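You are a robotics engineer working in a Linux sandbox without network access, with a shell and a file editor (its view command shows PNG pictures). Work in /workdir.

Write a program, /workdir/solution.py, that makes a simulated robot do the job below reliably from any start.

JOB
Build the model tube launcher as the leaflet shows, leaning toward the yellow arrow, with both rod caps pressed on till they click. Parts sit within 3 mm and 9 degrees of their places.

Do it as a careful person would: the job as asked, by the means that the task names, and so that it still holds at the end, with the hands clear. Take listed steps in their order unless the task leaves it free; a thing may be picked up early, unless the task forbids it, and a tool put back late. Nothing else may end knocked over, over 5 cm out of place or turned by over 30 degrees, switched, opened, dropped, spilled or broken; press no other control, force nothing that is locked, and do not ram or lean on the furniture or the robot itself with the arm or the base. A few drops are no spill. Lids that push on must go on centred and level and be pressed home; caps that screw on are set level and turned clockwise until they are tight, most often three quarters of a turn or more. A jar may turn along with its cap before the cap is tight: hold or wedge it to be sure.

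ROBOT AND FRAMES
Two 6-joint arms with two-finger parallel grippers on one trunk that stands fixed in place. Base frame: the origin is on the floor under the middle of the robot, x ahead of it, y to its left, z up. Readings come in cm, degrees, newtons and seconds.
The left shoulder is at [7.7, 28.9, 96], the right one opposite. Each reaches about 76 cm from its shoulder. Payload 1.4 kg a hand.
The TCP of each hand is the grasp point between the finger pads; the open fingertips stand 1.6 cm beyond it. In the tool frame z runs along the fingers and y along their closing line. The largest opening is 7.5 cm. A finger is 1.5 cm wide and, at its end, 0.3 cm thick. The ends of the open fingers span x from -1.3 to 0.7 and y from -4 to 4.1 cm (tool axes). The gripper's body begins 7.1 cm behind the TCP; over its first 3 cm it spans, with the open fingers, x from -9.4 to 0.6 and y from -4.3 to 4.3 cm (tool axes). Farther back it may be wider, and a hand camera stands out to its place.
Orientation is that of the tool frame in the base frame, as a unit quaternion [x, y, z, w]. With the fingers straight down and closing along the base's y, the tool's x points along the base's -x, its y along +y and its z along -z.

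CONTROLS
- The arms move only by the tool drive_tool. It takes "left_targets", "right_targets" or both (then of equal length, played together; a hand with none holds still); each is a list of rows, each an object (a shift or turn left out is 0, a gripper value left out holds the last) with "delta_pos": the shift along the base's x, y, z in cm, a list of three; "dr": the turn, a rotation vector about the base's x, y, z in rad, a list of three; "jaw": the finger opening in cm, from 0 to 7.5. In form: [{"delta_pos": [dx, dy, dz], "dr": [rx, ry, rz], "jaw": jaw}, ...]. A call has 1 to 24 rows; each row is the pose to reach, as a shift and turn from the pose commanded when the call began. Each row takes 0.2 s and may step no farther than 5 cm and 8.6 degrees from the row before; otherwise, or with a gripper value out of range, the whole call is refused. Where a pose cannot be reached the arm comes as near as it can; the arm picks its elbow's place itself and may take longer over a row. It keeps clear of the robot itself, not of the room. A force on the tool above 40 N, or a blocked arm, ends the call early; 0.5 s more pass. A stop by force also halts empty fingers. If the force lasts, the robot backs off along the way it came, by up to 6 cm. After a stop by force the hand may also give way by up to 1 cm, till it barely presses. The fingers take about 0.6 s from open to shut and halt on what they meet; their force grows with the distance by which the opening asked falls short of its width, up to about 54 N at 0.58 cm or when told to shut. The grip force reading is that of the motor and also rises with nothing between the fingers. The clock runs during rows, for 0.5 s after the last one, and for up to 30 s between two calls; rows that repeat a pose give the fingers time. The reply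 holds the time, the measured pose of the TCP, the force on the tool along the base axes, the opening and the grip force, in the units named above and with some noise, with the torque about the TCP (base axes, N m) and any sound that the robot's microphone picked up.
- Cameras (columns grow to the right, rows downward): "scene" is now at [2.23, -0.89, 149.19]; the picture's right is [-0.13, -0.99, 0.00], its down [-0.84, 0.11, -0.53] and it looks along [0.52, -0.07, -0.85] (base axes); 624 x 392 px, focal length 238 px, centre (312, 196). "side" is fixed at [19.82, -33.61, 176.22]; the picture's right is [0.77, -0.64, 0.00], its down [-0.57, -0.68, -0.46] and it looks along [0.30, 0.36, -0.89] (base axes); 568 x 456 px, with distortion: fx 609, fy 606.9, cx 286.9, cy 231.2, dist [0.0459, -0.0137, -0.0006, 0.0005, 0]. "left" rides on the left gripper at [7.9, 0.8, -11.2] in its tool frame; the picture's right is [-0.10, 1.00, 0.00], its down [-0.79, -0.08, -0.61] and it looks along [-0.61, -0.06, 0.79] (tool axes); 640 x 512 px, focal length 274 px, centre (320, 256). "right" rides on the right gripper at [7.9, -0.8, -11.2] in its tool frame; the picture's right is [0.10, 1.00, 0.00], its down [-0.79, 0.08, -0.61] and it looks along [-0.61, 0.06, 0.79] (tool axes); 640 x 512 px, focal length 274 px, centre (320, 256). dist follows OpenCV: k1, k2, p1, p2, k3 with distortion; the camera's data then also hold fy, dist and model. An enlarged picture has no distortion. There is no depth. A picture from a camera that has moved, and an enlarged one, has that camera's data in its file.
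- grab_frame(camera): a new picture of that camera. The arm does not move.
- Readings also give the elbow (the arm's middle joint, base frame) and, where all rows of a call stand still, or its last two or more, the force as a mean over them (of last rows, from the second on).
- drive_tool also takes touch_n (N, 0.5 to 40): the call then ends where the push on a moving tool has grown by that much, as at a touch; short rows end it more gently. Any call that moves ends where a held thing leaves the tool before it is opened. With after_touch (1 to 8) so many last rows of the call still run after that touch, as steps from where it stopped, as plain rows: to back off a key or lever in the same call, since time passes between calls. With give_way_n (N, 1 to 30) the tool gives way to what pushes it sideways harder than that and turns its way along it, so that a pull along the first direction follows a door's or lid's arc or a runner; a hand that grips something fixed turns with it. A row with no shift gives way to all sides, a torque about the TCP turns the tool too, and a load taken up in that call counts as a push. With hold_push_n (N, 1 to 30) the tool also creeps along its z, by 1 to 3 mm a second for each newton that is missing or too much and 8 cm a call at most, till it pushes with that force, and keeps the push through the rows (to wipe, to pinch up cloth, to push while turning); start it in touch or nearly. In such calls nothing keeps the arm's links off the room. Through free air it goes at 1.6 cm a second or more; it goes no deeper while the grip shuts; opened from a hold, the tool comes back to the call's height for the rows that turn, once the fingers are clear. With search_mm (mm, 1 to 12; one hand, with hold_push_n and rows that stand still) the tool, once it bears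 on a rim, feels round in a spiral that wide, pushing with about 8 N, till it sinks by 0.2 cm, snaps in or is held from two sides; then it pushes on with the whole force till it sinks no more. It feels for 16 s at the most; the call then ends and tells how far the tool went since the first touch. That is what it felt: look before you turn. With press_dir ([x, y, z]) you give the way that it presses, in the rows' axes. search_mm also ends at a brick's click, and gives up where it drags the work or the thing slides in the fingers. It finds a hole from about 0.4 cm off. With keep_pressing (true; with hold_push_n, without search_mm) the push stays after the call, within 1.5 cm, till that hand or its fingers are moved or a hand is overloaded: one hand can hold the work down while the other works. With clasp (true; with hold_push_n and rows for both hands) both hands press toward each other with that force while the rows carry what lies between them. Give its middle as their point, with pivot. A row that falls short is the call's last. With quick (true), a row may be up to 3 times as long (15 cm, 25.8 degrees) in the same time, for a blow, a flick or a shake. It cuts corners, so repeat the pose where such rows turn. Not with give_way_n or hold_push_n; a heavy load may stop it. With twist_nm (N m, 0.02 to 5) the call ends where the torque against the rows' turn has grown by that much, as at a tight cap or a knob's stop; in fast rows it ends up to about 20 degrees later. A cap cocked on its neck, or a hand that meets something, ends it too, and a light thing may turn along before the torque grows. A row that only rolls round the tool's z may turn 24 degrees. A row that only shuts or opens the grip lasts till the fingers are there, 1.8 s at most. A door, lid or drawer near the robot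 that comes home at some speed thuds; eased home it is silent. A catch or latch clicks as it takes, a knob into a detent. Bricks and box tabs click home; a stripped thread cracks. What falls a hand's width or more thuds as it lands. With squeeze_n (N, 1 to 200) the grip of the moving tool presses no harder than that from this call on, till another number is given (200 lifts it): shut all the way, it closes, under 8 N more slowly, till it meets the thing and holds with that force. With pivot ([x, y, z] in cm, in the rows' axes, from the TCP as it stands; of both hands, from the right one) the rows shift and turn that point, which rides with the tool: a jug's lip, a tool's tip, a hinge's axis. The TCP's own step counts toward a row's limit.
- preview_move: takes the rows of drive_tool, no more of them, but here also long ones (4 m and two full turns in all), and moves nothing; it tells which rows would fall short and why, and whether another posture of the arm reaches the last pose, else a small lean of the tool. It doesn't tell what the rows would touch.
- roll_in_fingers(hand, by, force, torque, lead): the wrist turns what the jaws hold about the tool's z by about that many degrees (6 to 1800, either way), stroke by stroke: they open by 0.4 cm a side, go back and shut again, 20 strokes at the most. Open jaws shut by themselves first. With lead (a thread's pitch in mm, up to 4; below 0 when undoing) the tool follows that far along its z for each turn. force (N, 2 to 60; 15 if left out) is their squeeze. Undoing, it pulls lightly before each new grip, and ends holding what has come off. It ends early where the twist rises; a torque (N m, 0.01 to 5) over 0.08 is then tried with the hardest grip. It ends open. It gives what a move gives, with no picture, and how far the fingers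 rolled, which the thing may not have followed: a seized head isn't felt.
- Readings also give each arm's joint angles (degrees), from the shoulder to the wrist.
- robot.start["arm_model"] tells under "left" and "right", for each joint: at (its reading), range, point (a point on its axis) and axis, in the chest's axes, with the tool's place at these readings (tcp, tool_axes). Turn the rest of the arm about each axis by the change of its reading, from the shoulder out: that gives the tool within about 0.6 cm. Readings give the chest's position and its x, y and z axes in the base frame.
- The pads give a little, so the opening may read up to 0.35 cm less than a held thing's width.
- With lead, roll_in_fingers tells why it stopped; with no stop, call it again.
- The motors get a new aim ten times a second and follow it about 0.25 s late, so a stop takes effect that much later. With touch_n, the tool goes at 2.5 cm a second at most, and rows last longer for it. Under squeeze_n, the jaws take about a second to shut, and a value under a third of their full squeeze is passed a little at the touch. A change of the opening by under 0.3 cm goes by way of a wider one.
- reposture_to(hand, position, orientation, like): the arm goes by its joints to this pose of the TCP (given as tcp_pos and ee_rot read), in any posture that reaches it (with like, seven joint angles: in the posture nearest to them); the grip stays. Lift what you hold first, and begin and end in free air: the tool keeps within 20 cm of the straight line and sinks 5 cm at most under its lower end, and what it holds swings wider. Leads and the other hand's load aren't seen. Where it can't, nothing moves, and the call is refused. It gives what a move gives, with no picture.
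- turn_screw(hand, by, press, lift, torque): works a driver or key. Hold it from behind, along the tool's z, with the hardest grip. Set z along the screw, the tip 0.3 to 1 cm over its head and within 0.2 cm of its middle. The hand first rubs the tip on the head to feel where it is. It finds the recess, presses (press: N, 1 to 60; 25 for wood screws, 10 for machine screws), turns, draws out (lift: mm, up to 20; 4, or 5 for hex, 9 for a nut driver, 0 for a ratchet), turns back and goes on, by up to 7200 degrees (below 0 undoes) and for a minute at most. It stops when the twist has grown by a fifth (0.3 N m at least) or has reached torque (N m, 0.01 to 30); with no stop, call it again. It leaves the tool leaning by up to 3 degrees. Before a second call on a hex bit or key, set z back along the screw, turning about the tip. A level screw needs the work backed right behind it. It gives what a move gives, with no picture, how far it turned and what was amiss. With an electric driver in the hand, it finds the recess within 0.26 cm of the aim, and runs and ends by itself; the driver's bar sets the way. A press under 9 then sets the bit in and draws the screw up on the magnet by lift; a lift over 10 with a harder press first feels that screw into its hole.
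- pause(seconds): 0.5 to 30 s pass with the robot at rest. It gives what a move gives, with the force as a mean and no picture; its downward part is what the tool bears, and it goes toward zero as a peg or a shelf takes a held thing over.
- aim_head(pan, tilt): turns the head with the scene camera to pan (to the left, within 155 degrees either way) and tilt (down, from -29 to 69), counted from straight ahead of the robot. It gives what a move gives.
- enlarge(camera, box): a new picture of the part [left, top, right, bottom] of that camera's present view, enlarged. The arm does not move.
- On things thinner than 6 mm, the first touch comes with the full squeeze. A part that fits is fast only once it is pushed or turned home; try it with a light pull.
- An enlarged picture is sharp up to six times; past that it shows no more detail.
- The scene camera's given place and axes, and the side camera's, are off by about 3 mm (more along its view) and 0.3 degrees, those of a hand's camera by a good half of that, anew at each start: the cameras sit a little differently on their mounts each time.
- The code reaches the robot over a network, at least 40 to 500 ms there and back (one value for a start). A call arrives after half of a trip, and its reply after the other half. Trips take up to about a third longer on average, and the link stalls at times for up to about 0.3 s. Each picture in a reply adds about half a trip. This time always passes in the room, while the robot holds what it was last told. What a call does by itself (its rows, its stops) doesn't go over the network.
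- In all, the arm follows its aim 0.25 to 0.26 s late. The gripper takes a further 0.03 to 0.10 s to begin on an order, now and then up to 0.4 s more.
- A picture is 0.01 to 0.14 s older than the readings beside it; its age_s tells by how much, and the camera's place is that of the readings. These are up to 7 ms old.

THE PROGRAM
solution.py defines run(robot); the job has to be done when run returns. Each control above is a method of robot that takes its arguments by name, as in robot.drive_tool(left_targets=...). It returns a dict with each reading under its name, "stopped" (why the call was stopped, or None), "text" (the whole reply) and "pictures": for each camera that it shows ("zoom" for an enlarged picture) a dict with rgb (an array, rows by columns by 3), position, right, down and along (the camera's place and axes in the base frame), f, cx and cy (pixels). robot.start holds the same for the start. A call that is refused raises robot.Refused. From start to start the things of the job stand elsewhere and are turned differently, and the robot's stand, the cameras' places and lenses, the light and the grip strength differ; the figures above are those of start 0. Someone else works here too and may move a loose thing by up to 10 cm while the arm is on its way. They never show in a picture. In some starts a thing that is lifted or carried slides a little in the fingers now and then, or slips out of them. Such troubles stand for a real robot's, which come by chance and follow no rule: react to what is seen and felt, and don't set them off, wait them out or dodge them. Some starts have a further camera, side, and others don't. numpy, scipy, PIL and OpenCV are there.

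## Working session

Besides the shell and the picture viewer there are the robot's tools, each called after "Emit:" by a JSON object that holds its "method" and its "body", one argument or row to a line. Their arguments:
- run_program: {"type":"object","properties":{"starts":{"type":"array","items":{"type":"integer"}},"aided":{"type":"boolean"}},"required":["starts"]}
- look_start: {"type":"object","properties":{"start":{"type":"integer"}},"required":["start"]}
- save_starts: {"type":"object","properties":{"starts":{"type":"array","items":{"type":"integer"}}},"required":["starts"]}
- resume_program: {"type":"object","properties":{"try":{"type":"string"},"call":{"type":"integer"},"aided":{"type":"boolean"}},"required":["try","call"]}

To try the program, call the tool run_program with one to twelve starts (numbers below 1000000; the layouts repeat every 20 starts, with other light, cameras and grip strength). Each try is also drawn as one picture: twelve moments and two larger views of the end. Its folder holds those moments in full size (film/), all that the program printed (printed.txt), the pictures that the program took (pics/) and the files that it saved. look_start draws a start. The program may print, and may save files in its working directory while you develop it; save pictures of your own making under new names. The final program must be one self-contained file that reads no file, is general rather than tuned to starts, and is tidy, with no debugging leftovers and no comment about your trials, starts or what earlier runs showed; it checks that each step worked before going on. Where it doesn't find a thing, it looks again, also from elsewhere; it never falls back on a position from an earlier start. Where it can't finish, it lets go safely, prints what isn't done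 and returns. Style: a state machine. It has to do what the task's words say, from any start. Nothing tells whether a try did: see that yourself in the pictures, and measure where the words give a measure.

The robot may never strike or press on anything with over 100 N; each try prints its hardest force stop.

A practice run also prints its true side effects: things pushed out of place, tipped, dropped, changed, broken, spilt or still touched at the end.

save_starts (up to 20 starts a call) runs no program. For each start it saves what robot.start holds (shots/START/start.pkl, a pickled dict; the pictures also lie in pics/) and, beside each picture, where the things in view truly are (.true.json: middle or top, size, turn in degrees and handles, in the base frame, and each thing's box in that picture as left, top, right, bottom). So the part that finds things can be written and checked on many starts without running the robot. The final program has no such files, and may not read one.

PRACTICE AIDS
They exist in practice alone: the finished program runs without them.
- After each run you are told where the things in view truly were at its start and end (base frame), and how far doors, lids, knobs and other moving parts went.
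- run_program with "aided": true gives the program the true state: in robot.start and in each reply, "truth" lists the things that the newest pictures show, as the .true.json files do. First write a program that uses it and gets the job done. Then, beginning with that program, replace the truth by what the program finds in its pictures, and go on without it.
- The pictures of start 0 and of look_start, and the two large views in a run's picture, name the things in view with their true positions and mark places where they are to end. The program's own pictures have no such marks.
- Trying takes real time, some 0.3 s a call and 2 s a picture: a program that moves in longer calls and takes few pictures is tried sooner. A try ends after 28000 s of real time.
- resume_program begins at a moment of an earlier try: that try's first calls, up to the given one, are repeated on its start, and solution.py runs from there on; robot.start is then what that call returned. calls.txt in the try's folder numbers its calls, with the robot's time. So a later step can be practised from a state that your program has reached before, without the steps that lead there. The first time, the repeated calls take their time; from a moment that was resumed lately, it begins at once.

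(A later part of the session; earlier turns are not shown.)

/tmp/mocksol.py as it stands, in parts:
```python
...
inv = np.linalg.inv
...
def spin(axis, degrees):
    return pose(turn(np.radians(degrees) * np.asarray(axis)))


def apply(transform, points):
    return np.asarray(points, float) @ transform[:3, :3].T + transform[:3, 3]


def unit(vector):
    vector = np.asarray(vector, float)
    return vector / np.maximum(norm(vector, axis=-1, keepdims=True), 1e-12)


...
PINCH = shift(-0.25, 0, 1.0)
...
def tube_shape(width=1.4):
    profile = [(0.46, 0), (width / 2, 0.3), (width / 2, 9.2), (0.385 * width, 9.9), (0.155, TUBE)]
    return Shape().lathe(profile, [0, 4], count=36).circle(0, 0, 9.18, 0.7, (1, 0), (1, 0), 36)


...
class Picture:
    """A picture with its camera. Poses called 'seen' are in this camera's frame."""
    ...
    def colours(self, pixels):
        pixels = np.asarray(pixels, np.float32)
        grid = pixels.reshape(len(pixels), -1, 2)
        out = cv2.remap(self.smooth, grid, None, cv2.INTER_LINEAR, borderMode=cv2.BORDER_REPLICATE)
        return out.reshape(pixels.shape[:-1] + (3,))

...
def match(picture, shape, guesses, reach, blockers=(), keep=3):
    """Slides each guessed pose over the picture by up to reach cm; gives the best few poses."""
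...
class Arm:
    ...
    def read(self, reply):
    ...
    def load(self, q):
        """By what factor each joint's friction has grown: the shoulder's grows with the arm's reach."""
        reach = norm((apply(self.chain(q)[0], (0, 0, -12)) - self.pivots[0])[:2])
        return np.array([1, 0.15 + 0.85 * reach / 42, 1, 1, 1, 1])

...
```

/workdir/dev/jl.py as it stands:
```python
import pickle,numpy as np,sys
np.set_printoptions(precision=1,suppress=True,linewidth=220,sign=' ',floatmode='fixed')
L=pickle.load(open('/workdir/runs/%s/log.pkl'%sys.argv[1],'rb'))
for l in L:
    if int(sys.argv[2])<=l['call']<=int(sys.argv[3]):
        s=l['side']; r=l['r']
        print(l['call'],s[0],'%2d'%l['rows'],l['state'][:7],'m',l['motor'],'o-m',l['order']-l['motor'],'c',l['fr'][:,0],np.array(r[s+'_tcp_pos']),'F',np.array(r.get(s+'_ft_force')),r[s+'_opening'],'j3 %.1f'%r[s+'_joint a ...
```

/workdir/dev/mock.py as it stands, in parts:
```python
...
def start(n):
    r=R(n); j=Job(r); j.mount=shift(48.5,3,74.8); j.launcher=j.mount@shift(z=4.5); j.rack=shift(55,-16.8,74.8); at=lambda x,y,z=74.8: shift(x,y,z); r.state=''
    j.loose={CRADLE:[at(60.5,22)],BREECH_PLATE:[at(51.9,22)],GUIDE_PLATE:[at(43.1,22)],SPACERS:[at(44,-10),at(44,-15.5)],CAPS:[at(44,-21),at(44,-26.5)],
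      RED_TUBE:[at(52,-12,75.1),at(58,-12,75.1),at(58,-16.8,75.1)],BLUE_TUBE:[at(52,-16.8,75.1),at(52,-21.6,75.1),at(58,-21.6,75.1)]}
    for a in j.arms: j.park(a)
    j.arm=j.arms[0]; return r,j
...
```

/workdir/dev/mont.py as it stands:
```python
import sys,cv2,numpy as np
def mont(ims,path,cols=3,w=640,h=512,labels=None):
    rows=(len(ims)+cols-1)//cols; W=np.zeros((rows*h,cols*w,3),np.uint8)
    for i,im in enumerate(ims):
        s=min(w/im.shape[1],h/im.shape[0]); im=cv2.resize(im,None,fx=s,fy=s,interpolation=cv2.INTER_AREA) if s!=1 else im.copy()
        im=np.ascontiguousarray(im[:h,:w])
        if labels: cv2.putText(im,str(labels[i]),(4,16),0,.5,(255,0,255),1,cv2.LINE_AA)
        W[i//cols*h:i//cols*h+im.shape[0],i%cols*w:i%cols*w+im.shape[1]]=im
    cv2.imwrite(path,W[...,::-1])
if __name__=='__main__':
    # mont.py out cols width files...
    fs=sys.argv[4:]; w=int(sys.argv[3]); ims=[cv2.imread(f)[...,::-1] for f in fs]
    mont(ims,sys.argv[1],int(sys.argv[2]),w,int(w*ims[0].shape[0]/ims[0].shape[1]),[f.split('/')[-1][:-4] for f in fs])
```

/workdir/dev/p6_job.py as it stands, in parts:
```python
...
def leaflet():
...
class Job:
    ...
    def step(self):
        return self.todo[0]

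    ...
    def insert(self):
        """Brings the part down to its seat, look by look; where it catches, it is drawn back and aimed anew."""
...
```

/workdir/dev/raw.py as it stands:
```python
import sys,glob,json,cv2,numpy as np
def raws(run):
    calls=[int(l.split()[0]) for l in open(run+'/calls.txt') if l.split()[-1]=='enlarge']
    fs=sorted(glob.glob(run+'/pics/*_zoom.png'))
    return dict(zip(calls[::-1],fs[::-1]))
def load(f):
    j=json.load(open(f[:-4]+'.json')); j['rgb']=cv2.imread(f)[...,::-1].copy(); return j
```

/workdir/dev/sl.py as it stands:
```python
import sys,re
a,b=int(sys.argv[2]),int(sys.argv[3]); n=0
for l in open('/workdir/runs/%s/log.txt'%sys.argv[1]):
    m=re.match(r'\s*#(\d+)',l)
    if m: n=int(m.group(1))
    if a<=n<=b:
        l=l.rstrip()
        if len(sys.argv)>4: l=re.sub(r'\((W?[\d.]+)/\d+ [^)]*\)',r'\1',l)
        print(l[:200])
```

View /workdir/pics/m0.png

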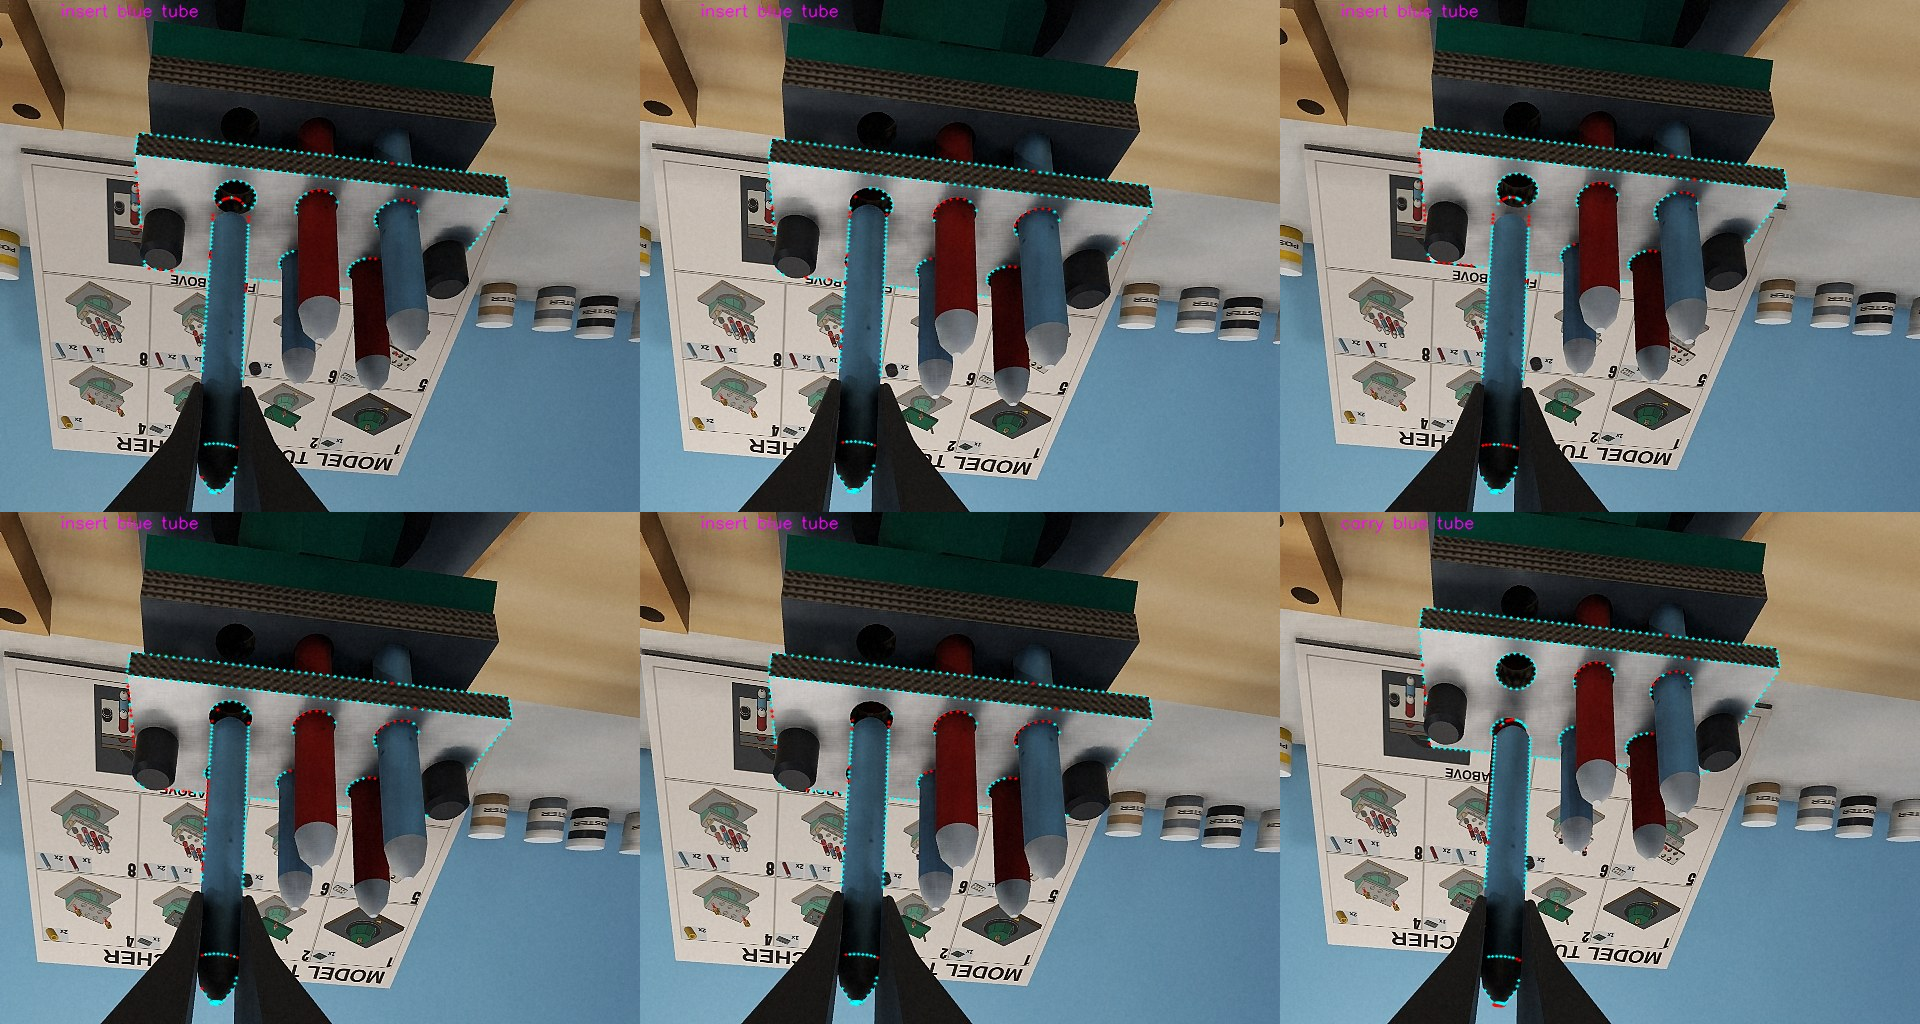

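```bash
cd /workdir; cat > dev/st.py <<'E'
import sys,re,collections
for run in sys.argv[1:]:
    out='';n=0;H=[];part=None
    def flush():
        global out
        if part: out+=' %s:%d%s'%(part[:2],len(H),''.join('(%d)'%a for a,b in zip(H,H[1:]) if b>a+1.5))
    for l in open('/workdir/runs/%s/log.txt'%run):
        m=re.match(r'#\d+ choose (\S*)',l)
        if m: flush(); part=m.group(1); H=[]
        m=re.match(r'\s+#\d+ obs (\S+) (\S+) (\S+)',l)
        if m: H.append(float(m.group(3)))
        if l.startswith('Trouble'): out+=' T!'
    print(run[4:],out)
E
python3 dev/st.py 018_start{17,18,20,21,22,23,24,25,26}; for s in 17 18 20 21 22 23 24 25 26; do grep -A1 "carry open 1.[012]" runs/018_start$s/log.txt | grep obs | tail -6 | sed 's/[^(]*(\([^)]*\)).*/\1/' | awk '{printf "%s ",$7} END{print ""}'; done
```

```text
start17  cr:4 br:7 sp:6(50) sp:6(49) gu:5(25) ro:6 ro:5 re:8 bl:8 re:6 bl:6 re:6 bl:6
start18  cr:7(14) br:7 sp:6 sp:6 gu:5 ro:5 ro:5 re:7 bl:7 re:8 bl:7 re:7 T! bl:24(46)(45)(45)(45)(45)
start20  cr:4 br:7 sp:6 sp:7 gu:5 ro:5(14) ro:5 re:7 bl:7 re:7 bl:6 re:6 bl:6
start21  cr:4 br:6 sp:5 sp:5 gu:4 ro:4 ro:4 re:6 bl:6 re:8 bl:7 re:6 bl:6
start22  cr:5 br:10(62) sp:8 sp:7 gu:4 ro:5 ro:5 re:8 bl:8 re:7 bl:11(46) re:9(48) bl:7
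start23  cr:4 br:8(62) sp:13(47)(47) sp:7 gu:4 ro:6(12) ro:7(13) T! re:0 re:7 bl:6 re:6 bl:6 re:6 bl:6
start24  cr:6 br:7 sp:7 sp:6 gu:4 ro:5 ro:4 re:7 bl:7 re:7 bl:7 re:9 bl:7
start25  cr:6 br:10 sp:6 sp:7 gu:7 ro:5 ro:6 re:8(48) bl:9 re:7 bl:11(49) re:6 bl:7
start26  cr:4 br:11(62)(65) sp:6 sp:7 gu:5 ro:7 ro:5 re:8 bl:6 re:7 bl:10(46) re:6 bl:8
1.1 0.4 0.4 -0.2 0.3 0.0 
0.8 0.1 0.7 -0.4 3.4 -2.5 
0.6 0.5 1.2 0.5 1.2 0.1 
1.0 0.7 0.1 0.4 0.3 2.1 
0.3 0.1 0.2 0.2 0.2 0.2 
1.6 -0.1 0.6 0.2 0.9 0.8 
0.6 0.3 -0.7 -0.2 0 0 
1.0 -0.3 0.9 0.3 0.3 4.0 
2.7 -0.1 0.7 0.3 0.6 0.7 
```

```bash
cd /workdir/dev; cat > t_tail.py <<'E'
from lib import *
def tail_swing(picture, kind, seen, pinch):
    angles=np.arange(-12,12.1,0.2)
    near=unit(inv(seen)[:3,3]*(1,1,0))
    tail=apply(seen,[0.46*near+side*np.cross(Z,near) for side in (-0.2,-.1,0,.1,0.2)])
    pixels=np.array([picture.pixels(apply(pinch@spin(Y,a)@inv(pinch),tail)) for a in angles])
    r,g,b=picture.colours(pixels).mean(1).T
    tint=(r-g)/(r+g+20) if kind is RED_TUBE else (b-r)/(b+r+20)
    w=8; step=np.convolve(tint,np.r_[np.ones(w),0,-np.ones(w)]/w,'valid')
    k=np.abs(step).argmax(); return angles[k+w],step[k],tint,pixels[k+w]
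nt=len(tube_shape().point); tiles=[]
for run in sys.argv[1:]:
    F=pickle.load(open(f'/workdir/runs/{run}/fits.pkl','rb')); R=raws('/workdir/runs/'+run); last=None;out=run[-2:]
    for c in sorted({f['call'] for f in F if f['state'].split()[0] in('carry','insert') and 'tube' in f['state']}):
        f=[x for x in F if x['call']==c]; t=[x for x in f if x['n']==nt]
        if not t: continue
        t=max(t,key=lambda x:x['share']*x['count']); G=f[-1]['seen']; step=leaflet()[t['built']]
        seat=G@inv(leaflet()[4].seat)@step.seat; rel=inv(seat)@t['seen']
        if rel[2,3]<4.4: continue
        pic=Picture(load(R[c])); pinch=inv(t['eye'])@PINCH
        a,s,tint,px=tail_swing(pic,step.kind,t['seen'],pinch); new=pinch@spin(Y,a)@inv(pinch)@t['seen']
        if t['built']!=last: out+='\n  '+step.kind.name[0]+str(t['built']); last=t['built']
        sw=lambda s_:np.degrees(np.arctan2((t['eye']@s_)[0,2],-(t['eye']@s_)[2,2]))
        out+=' [h%.0f x%.1f>%.1f sw%.1f>%.1f s%.2f]'%(rel[2,3]*10,rel[0,3]*10,(inv(seat)@new)[0,3]*10,sw(t['seen']),sw(new),s)
    print(out)
E
python3 t_tail.py 018_start{18,22,25}
```

```text
18
  r7 [h71 x3.3>4.2 sw-30.5>-29.9 s-0.48] [h49 x-1.0>0.1 sw-30.5>-29.7 s-0.43]
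  b8 [h72 x-3.6>-2.8 sw-30.8>-30.2 s-0.27] [h51 x0.1>0.4 sw-30.8>-30.6 s-0.29]
  r9 [h71 x-2.4>-1.5 sw-30.1>-29.5 s-0.50] [h49 x-2.1>-1.0 sw-30.1>-29.3 s-0.43] [h48 x-1.4>-0.3 sw-30.1>-29.3 s-0.43]
  b10 [h70 x1.2>1.5 sw-30.7>-30.5 s-0.19] [h48 x-0.9>-0.9 sw-30.7>-30.7 s-0.39]
  r11 [h71 x-3.5>-3.0 sw-29.6>-29.2 s-0.51] [h51 x-0.5>-0.5 sw-29.6>-29.6 s-0.56] [h45 x0.8>1.3 sw-29.6>-29.2 s-0.39]
  b12 [h70 x-8.1>-1.3 sw-33.4>-28.6 s-0.21] [h52 x0.0>6.2 sw-33.4>-29.0 s-0.30] [h46 x-1.0>4.9 sw-33.4>-29.2 s-0.39] [h56 x-1.5>6.3 sw-34.3>-28.7 s-0.21] [h51 x-0.5>7.0 sw-34.3>-28.9 s-0.30] [h46 x-0.8>6.5 sw-34.3>-29.1 s-0.33] [h59 x-0.1>9.4 sw-35.2>-28.4 s-0.20] [h50 x-1.0>7.7 sw-35.2>-29.0 s-0.33] [h46 x-0.7>8.0 sw-35.2>-29.0 s-0.28] [h56 x2.7>9.1 sw-33.3>-28.7 s-0.21] [h50 x-0.6>5.3 sw-33.3>-29.1 s-0.30] [h46 x-0.7>5.2 sw-33.3>-29.1 s-0.40] [h56 x-2.5>3.9 sw-33.7>-29.1 s-0.26] [h49 x-1.7>4.5 sw-33.7>-29.3 s-0.30] [h49 x-1.7>4.5 sw-33.7>-29.3 s-0.32] [h46 x-1.2>5.2 sw-33.7>-29.1 s-0.41] [h71 x3.2>6.0 sw-31.1>-29.1 s-0.52] [h50 x-1.1>1.4 sw-31.1>-29.3 s-0.38]
22
  r7 [h70 x5.5>6.3 sw-30.3>-29.7 s-0.47] [h50 x-2.4>-1.2 sw-30.3>-29.5 s-0.42] [h50 x1.9>2.2 sw-30.3>-30.1 s-0.42]
  b8 [h70 x-2.4>-1.5 sw-30.1>-29.5 s-0.25] [h49 x-1.9>-1.3 sw-30.1>-29.7 s-0.27] [h49 x-1.8>-1.2 sw-30.1>-29.7 s-0.26]
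  r9 [h70 x-2.3>-1.2 sw-30.2>-29.4 s-0.50] [h52 x-0.3>0.3 sw-30.2>-29.8 s-0.46]
  b10 [h71 x3.8>4.0 sw-30.2>-30.0 s-0.20] [h50 x-0.3>-0.9 sw-30.2>-30.6 s-0.48] [h46 x-2.6>-8.8 sw-30.2>-34.6 s-0.17] [h47 x-2.3>-9.4 sw-30.2>-35.2 s-0.19] [h59 x0.6>-13.2 sw-30.1>-39.9 s0.29] [h51 x-0.2>-0.5 sw-30.1>-30.3 s-0.48]
  r11 [h71 x-2.8>-2.2 sw-30.2>-29.8 s-0.49] [h48 x-2.6>-2.6 sw-30.2>-30.2 s-0.45] [h52 x3.2>2.6 sw-30.2>-30.6 s-0.39] [h49 x0.3>0.1 sw-30.2>-30.4 s-0.57]
  b12 [h68 x-2.7>-2.2 sw-30.2>-29.8 s-0.22] [h50 x-0.9>-1.4 sw-30.2>-30.6 s-0.28]
25
  r7 [h70 x-0.5>-0.2 sw-31.0>-30.8 s-0.51] [h49 x-2.1>-1.5 sw-31.0>-30.6 s-0.41] [h51 x0.2>0.2 sw-31.0>-31.0 s-0.40]
  b8 [h73 x-1.2>-0.4 sw-29.7>-29.1 s-0.23] [h48 x-2.2>-1.1 sw-29.7>-28.9 s-0.24] [h49 x-1.0>0.1 sw-29.7>-28.9 s-0.25] [h49 x-1.3>-0.2 sw-29.7>-28.9 s-0.25]
  r9 [h72 x-3.2>-2.4 sw-30.9>-30.3 s-0.47] [h50 x-0.2>0.6 sw-30.9>-30.3 s-0.43] [h49 x-0.3>0.8 sw-30.9>-30.1 s-0.44]
  b10 [h70 x-0.0>-0.0 sw-30.3>-30.3 s-0.18] [h49 x-1.5>-1.8 sw-30.3>-30.5 s-0.35] [h50 x1.9>1.4 sw-30.3>-30.7 s-0.43] [h52 x3.3>2.5 sw-30.3>-30.9 s-0.32] [h51 x0.7>0.2 sw-30.3>-30.7 s-0.48]
  r11 [h73 x-2.9>-2.6 sw-30.3>-30.1 s-0.48] [h51 x0.2>-0.3 sw-30.3>-30.7 s-0.55]
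  b12 [h70 x-7.6>-1.6 sw-34.0>-29.8 s-0.20] [h50 x-1.1>4.0 sw-34.0>-30.4 s-0.35]
```

```bash
cd /workdir; python3 dev/sl.py 018_start22 290 335 | cut -c1-150 | grep -A12 "choose blue"; 
```

```text
(no output)
```

```bash
cd /workdir; grep -A18 "choose blue" runs/018_start22/log.txt | sed -n 19,38p | cut -c1-150; 
```

```text
  #269 obs -0.3 -0.8 51.7 r -0.1 0.3 0.0  (0.87/118 0 -0.1 0 r 0 0.0 0.0) (0.57/477 0.5 0.5 -0.8 r -0.1 0 -0.2) h0.93
--
#282 choose blue tube t=524 
  #285 see -15.9 6.2 -46.5 r -0.2 -0.3 0.3  (0.94/139 9.6 -7.9 3.7 r -0.5 0.3 0)
  #287 see -7.0 -0.4 -11.9 r 0.2 -0.1 0.0  (0.90/133 0.8 0.6 -2.6 r 0.1 0.1 0)
#290 carry open 1.15
  #293 obs 3.8 1.1 70.6 r -0.5 0.3 -0.1  (0.82/113 -0.6 0.3 -0.9 r 0.2 0.2 0) (0.61/579 -4.4 0.1 -1.8 r 0.4 0.0 0.5) h0.96
  #295 obs -0.3 -2.2 50.2 r -0.2 0.3 0.0  (0.84/116 0 -0.1 0 r -0.1 0 0.0) (0.59/567 0.4 0.7 -0.3 r -0.1 -0.1 -0.1) h0.95
  #297 obs -2.6 -3.6 46.5 r -0.4 0.6 0.1  (0.73/94 0 -0.1 -0.1 r 0 0.0 0.0) (0.60/576 -1.0 0.4 -0.1 r -0.1 -0.1 0.1) h0.94
  #299 obs -2.3 -3.5 46.5 r 0.4 2.0 1.2  (0.81/102 0 0 0.1 r -0.1 0.0 0) (0.51/491 1.4 -0.6 -0.3 r -0.3 -0.9 -1.2) h0.79
  #301 obs 0.6 -1.2 59.0 r 0.5 -1.2 0.7  (0.81/111 -0.3 0 0.2 r 0.0 0 0.0) (0.64/619 -2.9 0.8 1.7 r 0.2 1.4 -0.8) h0.93
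  #303 obs -0.2 -0.1 51.3 r -0.1 -0.1 0.1  (0.79/108 0 0 -0.1 r 0 0.0 0.0) (0.65/631 0 -0.9 -1.6 r 0 0.0 0) h0.94
  #305 obs -0.1 -1.2 42.0 r -0.2 -0.3 -0.2  (0.84/104 0 -0.1 0 r 0 0.0 0.0) (0.60/590 -0.8 0.5 -0.2 r 0 0.4 0.2) h0.94
  #307 obs -0.5 -0.8 18.5 r -0.2 0.3 0.0  (0.77/85 0 0 0.0 r 0 0.0 0) (0.62/610 1.1 -0.3 -1.0 r -0.1 -0.5 -0.1) h0.93
  #309 obs 0.2 -1.2 14.0 r -0.3 0.3 0.1  (0.79/86 0 0 0.0 r 0.0 0 0.0) (0.61/578 -0.1 0.1 0.1 r 0 -0.4 -0.1) h0.94
  #311 obs -0.7 -1.1 3.7 r -0.2 0 0  (0.88/83 0 0 -0.1 r 0 0.0 0) (0.59/567 0.8 0.8 -0.3 r 0.1 -0.1 0.3) h0.98
  #313 obs -1.2 -0.6 1.2 r 0 -0.1 0.3  (0.87/82 0 0 0 r 0 0.0 0.0) (0.58/548 1.0 -0.3 -0.1 r -0.1 -0.3 -0.2) h0.98
  #316 check  (0.58/601 -1.3 0 4.1 r 0.1 -0.4 -0.3) h0.91 (0.72/94 0.1 -1.1 0.3 r -0.5 0.1 0) (W0.44/60 0 -0.9 11.9 r -0.4 0.0 0.0) 
#316 choose red tube t=583 
  #319 see -21.6 7.3 -47.8 r 0.1 -0.1 0.3  (0.94/135 6.3 -8.8 -0.6 r -0.3 0.1 0.0)
```

```bash
cd /workdir; python3 - <<'E'
import cv2,numpy as np,sys
sys.path.insert(0,'dev')
from raw import raws,load
R=raws('/workdir/runs/018_start22')
ims=[cv2.resize(np.asarray(load(R[n])['rgb'],np.uint8)[80:330,150:450,::-1],None,fx=1.5,fy=1.5) for n in (293,295,297,301)]
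cv2.imwrite('pics/m0.png',np.hstack(ims))
E
```

```text
(no output)
```

View /workdir/pics/m0.png

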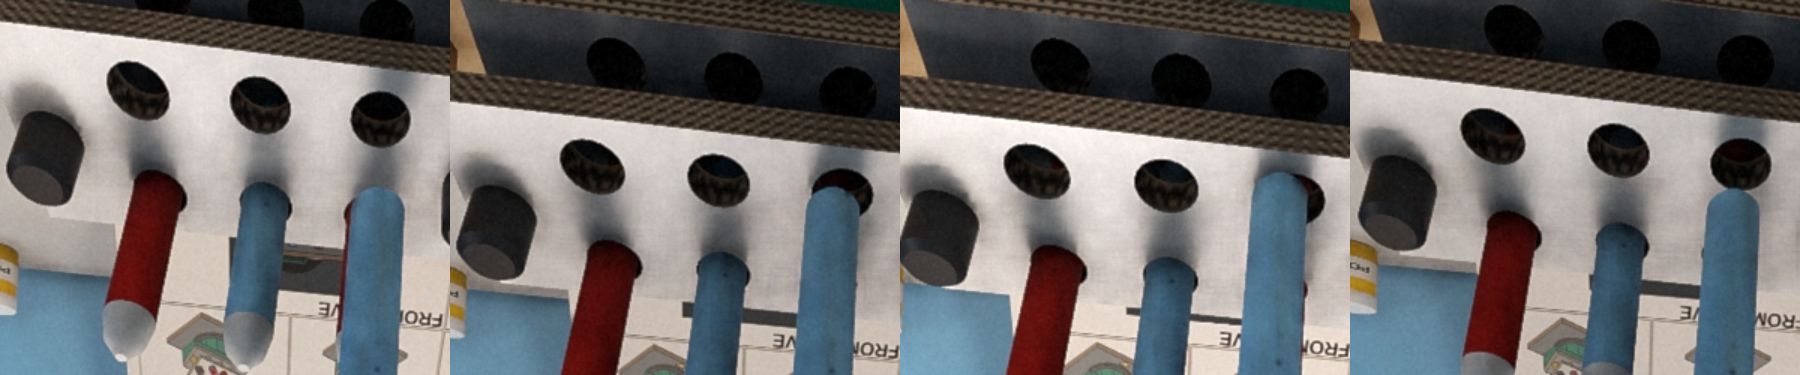

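```bash
cd /workdir/dev; python3 - <<'E'
s=open('t_tail.py').read()
s=s.replace("tint=(r-g)/(r+g+20) if kind is RED_TUBE else (b-r)/(b+r+20)","tint=(r-g) if kind is RED_TUBE else (b-r)")
s=s.replace("w=8; step=np.convolve(tint,np.r_[np.ones(w),0,-np.ones(w)]/w,'valid')","w=4; step=-np.convolve(tint,np.r_[np.ones(w),0,-np.ones(w)]/w,'valid')/np.median(tint[:10])")
s=s.replace("k=np.abs(step).argmax()","k=step.argmax()")
s=s.replace("out+='\\n  '+step","out+=' | '+step")
s=s.replace("""' [h%.0f x%.1f>%.1f sw%.1f>%.1f s%.2f]'%(rel[2,3]*10,rel[0,3]*10,(inv(seat)@new)[0,3]*10,sw(t['seen']),sw(new),s)""","""' %.1f(%d)'%(sw(new)+30,s*10)""")
open('t_tail.py','w').write(s)
E
python3 t_tail.py 018_start{17,18,20,21,22,23,24,25,26}
```

```text
17 | r7 -0.7(6) -0.7(3) -0.9(4) -0.5(3) | b8 -0.0(10) -0.0(9) | r9 -0.0(6) 0.2(3) | b10 0.4(6) 0.4(6) | r11 -0.1(7) -0.1(5) | b12 0.2(8) 0.2(6)
18 | r7 -0.1(5) 0.3(3) | b8 -0.4(8) -0.8(7) | r9 0.3(5) 0.5(3) 0.7(3) | b10 -0.5(5) -0.5(6) | r11 0.8(6) 0.8(6) 0.8(2) | b12 1.4(6) 1.4(6) 1.2(5) 1.3(6) 1.3(6) 1.5(4) 1.6(6) 1.4(6) 1.6(4) 1.3(6) 1.3(6) 1.1(5) 1.3(6) 1.3(6) 1.3(6) 1.3(5) 0.9(9) 1.1(7)
20 | r7 -0.0(4) -0.0(3) | b8 -0.1(7) -0.5(7) | r9 -0.8(5) -0.6(3) | b10 -0.3(5) -0.3(6) | r11 -1.0(6) -1.2(5) | b12 0.1(5) -0.1(6)
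21 | r7 -0.4(5) -0.5(3) | b8 -0.3(9) -0.3(9) | r9 0.5(4) 0.5(3) 0.9(3) 0.7(3) | b10 -0.2(6) -0.2(7) | r11 -0.1(6) -0.3(5) | b12 -1.7(7) -1.9(6)
22 | r7 0.3(4) 0.5(2) 0.1(3) | b8 0.5(8) 0.3(6) 0.3(6) | r9 0.4(5) 0.2(5) | b10 0.0(6) -0.2(7) 0.2(4) 0.0(5) 0.3(6) 0.1(6) | r11 0.2(6) -0.0(5) -0.0(4) -0.0(6) | b12 -0.0(8) -0.0(6)
23 | r7 -1.0(5) -1.0(3) -0.8(2) | b8 0.5(8) 0.7(7) | r9 -0.2(4) -0.0(3) | b10 -0.0(5) -0.2(5) | r11 -0.7(6) -0.7(5) | b12 -0.6(7) -0.8(5)
24 | r7 -0.2(5) -0.2(3) | b8 0.1(10) -0.1(8) | r9 1.3(5) 1.1(4) | b10 0.4(6) 0.2(7) | r11 0.2(7) 0.2(6) 0.2(6) 0.2(6) | b12 0.2(9) 0.2(7)
25 | r7 -0.8(6) -0.6(3) -0.8(4) | b8 0.7(10) 0.7(8) 0.7(9) 0.7(9) | r9 -0.5(5) -0.3(3) -0.3(3) | b10 -0.1(7) -0.3(7) -0.3(7) -0.3(5) -0.3(8) | r11 -0.1(6) -0.3(6) | b12 0.2(8) 0.0(7)
26 | r7 -0.7(5) -0.7(3) -0.7(3) -0.3(2) | b8 0.5(9) 0.5(8) | r9 -0.1(5) 0.1(3) | b10 -0.1(6) -0.1(5) -0.3(5) -0.1(4) 0.3(6) -0.1(6) | r11 -0.4(6) -0.7(5) | b12 -0.5(7) -0.7(5) -0.7(6)
```

```bash
cd /workdir; python3 - <<'E'
import re,glob
for f in sorted(glob.glob('runs/018_start*/log.txt')):
    part='';first=True;out=''
    for l in open(f):
        m=re.match(r'#\d+ choose (\S*)',l)
        if m: part=m.group(1); first=True
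        m=re.match(r'\s+#(\d+) obs [^(]*\((W?)([\d.]+)/\d+ (\S+) (\S+) (\S+) r (\S+) (\S+) (\S+)\)( \(W[^)]*\))?',l)
        if m:
            v=[float(x) for x in m.groups()[3:9]]
            if max(map(abs,v[:3]))>(3 if first else 1.5) or max(map(abs,v[3:]))>(3.5 if first else 2) or m.group(10): out+='\n   %s #%s %s %s %s %s'%(part,m.group(1),'first' if first else '',m.group(3),v,m.group(10) or '')
            first=False
    print(f[9:16],out)
E
```

```text
start17 
   cradle #30 first 0.97 [-0.4, 0.4, -7.3, -0.3, 1.4, -1.4] 
start18 
   cradle #29 first 0.96 [-0.5, 0.0, -5.6, -0.1, 1.6, -1.0] 
   blue #342 first 0.83 [-5.0, -0.3, -0.2, -0.1, 3.4, 0.0] 
   blue #360  0.84 [2.7, 0.3, 0.2, 0.2, -1.9, 0.0] 
   blue #375  0.83 [3.6, 0.4, 0.4, 0.2, -2.5, 0.0] 
start19 
start20 
   cradle #29 first 0.98 [0.2, 0.1, -6.7, -0.4, -1.0, -1.2] 
start21 
   cradle #29 first 0.94 [-0.9, 0.5, -7.9, -0.2, 2.4, -0.6] 
   breech #59  0.98 [0.1, -0.8, -3.4, -0.1, -0.5, -0.1] 
   red #236 first 0.96 [-0.4, 0.0, 5.9, 0.1, 0.1, 0.0] 
   blue #314 first 0.82 [-3.5, -0.3, 1.1, -0.1, 2.1, 0.0] 
start22 
   cradle #29 first 0.97 [-0.8, -0.5, -7.8, -0.2, 2.3, -1.3] 
   spacer #112 first 0.99 [-1.6, -0.2, -3.1, -0.5, 1.1, 0.0] 
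start23 
   cradle #31 first 0.95 [-0.5, -0.2, -8.1, -0.2, 1.5, -0.6] 
   spacer #121 first 1.00 [3.3, 0.2, 1.8, 0.5, -0.2, 0.0] 
start24 
   cradle #29 first 0.95 [-0.6, -0.1, -8.2, -0.2, 1.4, -0.5] 
start25 
   cradle #28 first 0.96 [-0.7, 0.6, -7.2, 0.0, 2.1, -1.0] 
   breech #52 first 0.98 [0.2, -1.3, -4.3, 0.9, 0.0, 0.0] 
   blue #356 first 0.75 [-6.1, -0.2, -0.6, -0.1, 4.0, 0.0] 
start26 
   cradle #29 first 0.97 [-1.0, -1.1, -7.6, -0.1, 2.6, -1.3] 
   red #212 first 0.82 [-4.1, -0.4, 0.1, -0.3, 2.7, 0.0] 
   red #322 first 0.69 [-1.1, -0.1, 0.2, -0.1, 0.6, 0.0]  (W0.67/94 -21.1 -2.4 2.1 r -1.4 12.0 0.1)
```

```bash
cd /workdir; python3 dev/sl.py 018_start21 44 68 | cut -c1-150; python3 dev/sl.py 018_start21 226 252 | cut -c1-150;  python3 dev/sl.py 018_start25 44 56 | cut -c1-150; cat runs/018_start21/printed.txt | tail -5; sed -n 1,3p runs/018_start21/calls.txt | cut -c1-200
```

```text
#46 carry open 5.51
  #49 obs 1.3 -5.7 89.5 r 0.3 1.0 0.1  (0.97/294 -0.1 0.8 0.9 r -0.2 0.2 0.2) (0.94/191 -0.6 4.2 -2.2 r -0.7 -0.5 0.0)
  #51 obs -0.4 -0.9 68.1 r -0.2 0 0  (0.97/294 0 0 0.0 r 0.0 0.0 0) (0.97/147 -0.5 -1.2 -1.6 r 0.1 0.3 0.1)
  #53 obs -0.3 -0.1 57.0 r -0.3 -0.3 -0.2  (0.97/292 0 0 0.0 r 0.0 0 0.0) (0.96/127 0.4 -0.2 0.3 r 0.1 0.1 0.3)
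  #55 obs -0.4 0.3 35.9 r 0.1 0.1 0.0  (0.98/282 0 0 0.0 r 0 0.0 0.0) (0.91/145 -0.3 -0.1 0.5 r -0.2 0 -0.1)
  #57 obs 0.7 -0.1 16.5 r -0.2 -0.1 0.0  (0.99/277 0 0 0.0 r 0 0.0 0) (0.91/148 0.1 -0.4 0.5 r 0.0 0.0 -0.2)
  #59 obs -0.1 0 0.3 r -0.1 -0.5 -0.1  (0.98/245 0.1 -0.8 -3.4 r -0.1 -0.5 -0.1) (0.98/142 0.6 -0.6 -0.1 r 0 0.1 -0.1)
  #62 check  (0.90/159 -0.4 0.8 -0.5 r 0.1 -0.1 0) (0.99/315 -0.2 0.1 0.2 r 0 -0.2 0)
#62 choose spacer t=136
  #67 see -19.0 1.6 -34.1 r -0.4 0.3 0.3  (0.97/100 -2.2 -0.3 -1.3 r -0.2 -0.1 0.0)
  #228 see -26.0 0.8 -46.3 r 0.1 -0.2 0.1  (0.93/133 1.9 -1.1 -0.9 r 0 -0.1 0.0)
  #230 see -7.3 -0.8 -9.2 r -0.1 -0.3 -0.1  (0.94/136 -1.5 0.6 -0.9 r -0.1 0.1 0.0)
#233 carry open 1.19
  #236 obs -1.9 1.8 78.4 r 0.4 0.4 0.4  (0.96/108 -0.4 0 5.9 r 0.1 0.1 0.0) (0.66/506 0.7 -1.2 -0.9 r -0.3 -0.1 -0.3) h0.97
  #238 obs -1.6 0.7 51.6 r 0.1 0.5 0.4  (0.77/99 0 0 0.0 r 0.0 0.0 0) (0.62/553 -0.3 -0.2 0.6 r -0.2 -0.4 -0.2) h0.95
  #240 obs -2.4 -0.6 48.8 r -0.3 0.5 0.3  (0.82/106 0 -0.1 0.0 r -0.1 0 0.0) (0.62/564 -0.1 0.1 0.2 r -0.2 -0.3 0.0) h0.95
  #242 obs -0.8 0.6 49.3 r 0.4 -0.2 0.0  (0.82/106 0 0 0 r 0.0 0 0.0) (0.62/544 0 0.4 0.5 r -0.1 -0.1 -0.2) h0.92
  #244 obs -0.5 0.2 40.5 r 0.1 -0.1 0.5  (0.80/91 0 0 0 r 0 0.0 0) (0.54/497 -0.3 -0.5 0.2 r -0.2 -0.1 -0.4) h0.91
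  #246 obs -0.2 0 14.6 r 0.0 0.1 0.5  (0.74/64 0 0 0.1 r 0 0.0 0) (0.55/538 0 -0.1 0.7 r 0.1 -0.5 -0.1) h0.90
  #248 obs -0.7 -0.2 5.2 r 0.1 0.1 0.6  (0.73/54 0 0 0 r 0.1 0.0 0.0) (0.59/554 0 0.3 0.0 r 0.1 -0.5 -0.4) h0.91
  #250 obs -0.5 -0.3 0.8 r -0.5 0 -0.3  (0.54/38 0 0 0 r 0 0.0 0) (0.59/548 0 -0.1 0.6 r 0.0 -0.4 0.8) h0.93
  #44 see -16.2 -1.1 -34.7 r -0.3 -0.3 -0.3  (0.99/322 2.0 5.5 -3.2 r -0.1 -0.2 -0.1)
  #46 see -6.0 1.0 -10.5 r -0.1 -0.1 0  (0.96/314 0 2.4 -0.5 r 0 0.1 0.3)
#49 carry open 5.51
  #52 obs -2.8 1.4 82.1 r 0.2 0.3 -0.2  (0.98/298 0.2 -1.3 -4.3 r 0.9 0 0) (0.98/171 1.9 -3.1 2.4 r 0.3 -0.1 0.1)
  #54 obs -1.5 -2.1 66.2 r -0.3 0.1 0  (0.98/296 0 0 0.0 r 0 0 0) (0.99/155 0.6 0.5 -0.7 r 0.0 0.0 0.0)
  #56 obs -1.1 -2.0 66.1 r -0.3 0.1 0  (0.96/292 0 0 0 r 0.0 0.0 0.0) (0.99/155 0.1 1.0 -0.1 r 0.1 0 0.1)
Done. The cradle is 0.0 degrees off the arrow.
1 3.7 s drive_tool
2 7.2 s drive_tool
3 10.1 s drive_tool
```

```bash
cd /workdir; for s in 21 23; do python3 dev/jl.py 018_start$s 40 62 | cut -c1-125 | awk 'NR%3==1'; grep loose runs/018_start$s/log.txt | head -1 | grep -o "'breech plate': [^]]*]"; done; python3 - <<'E'
import pickle
s=pickle.load(open('/workdir/shots/0/start.pkl','rb')); print(s['arm_model']['left']['range'])
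E
```

```text
40 l 14 approac m [  6.9  50.8  72.3  55.4  71.1 -79.2] o-m [-0.1  2.0  0.6 -1.1  0.1 -0.3] c [-0.0 -0.2 -0.2 -0.2 -0.0 -0.0]
45 l  3 close b m [  7.8  55.4  71.5  52.3  71.8 -78.7] o-m [ 0.0 -0.1 -0.3 -0.1  0.2 -0.0] c [-0.0 -0.2 -0.2 -0.1 -0.0 -0.0]
48 l 13 carry b m [ 39.1  25.9  91.5  36.4  89.8 -51.6] o-m [-0.0  1.5  1.0 -1.6  0.4 -0.3] c [-0.0 -0.2 -0.2 -0.1 -0.0 -0.0]
54 l  7 insert  m [ 36.6  31.9  94.8  26.3  89.0 -53.7] o-m [-0.3  1.7 -1.4 -1.1 -0.8 -0.7] c [-0.0 -0.2 -0.2 -0.0  0.0 -0.0]
60 l  3 release m [ 35.4  36.6  94.4  21.7  88.4 -55.0] o-m [-0.0 -0.1 -0.2 -0.1 -0.1 -0.1] c [-0.0 -0.2 -0.2 -0.0  0.0 -0.0]
'breech plate': [[51.2, 22.0, 74.8, 0]
41 l 20 approac m [ 21.8  40.0  62.7  58.3  91.4  11.8] o-m [-0.2 -2.1  1.1  1.1  1.3  2.1] c [ 0.0 -0.3 -0.3 -0.3 -0.0 -0.0]
45 l  9 approac m [  10.3   54.8   70.3   58.0  104.1  100.8] o-m [ 0.1  1.8  0.4 -1.2  0.2  0.1] c [ 0.0 -0.4 -0.2 -0.2 -0.0
49 l  3 close b m [  10.2   56.0   70.3   56.7  104.2  100.8] o-m [ 0.2 -0.3 -0.3  0.0  0.0 -0.0] c [-0.0 -0.3 -0.3 -0.2 -0.0
52 l 19 carry b m [ 38.5  23.7  91.8  34.1  99.6 -33.1] o-m [ 0.2 -1.6  0.4 -1.1 -1.5 -1.7] c [-0.0 -0.3 -0.3 -0.2 -0.0 -0.0]
57 l  7 insert  m [ 39.3  27.8  95.3  28.3  92.2 -54.5] o-m [-0.7  2.3 -1.4 -2.1 -1.2 -1.2] c [-0.0 -0.3 -0.3 -0.3 -0.1 -0.1]
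'breech plate': [[51.4, 22.0, 75.2, 180]
[[-148.0, 173.0], [-88.0, 118.0], [0.0, 0.0], [2.0, 175.0], [-88.0, 88.0], [2.0, 178.0], [-118.0, 118.0]]
```

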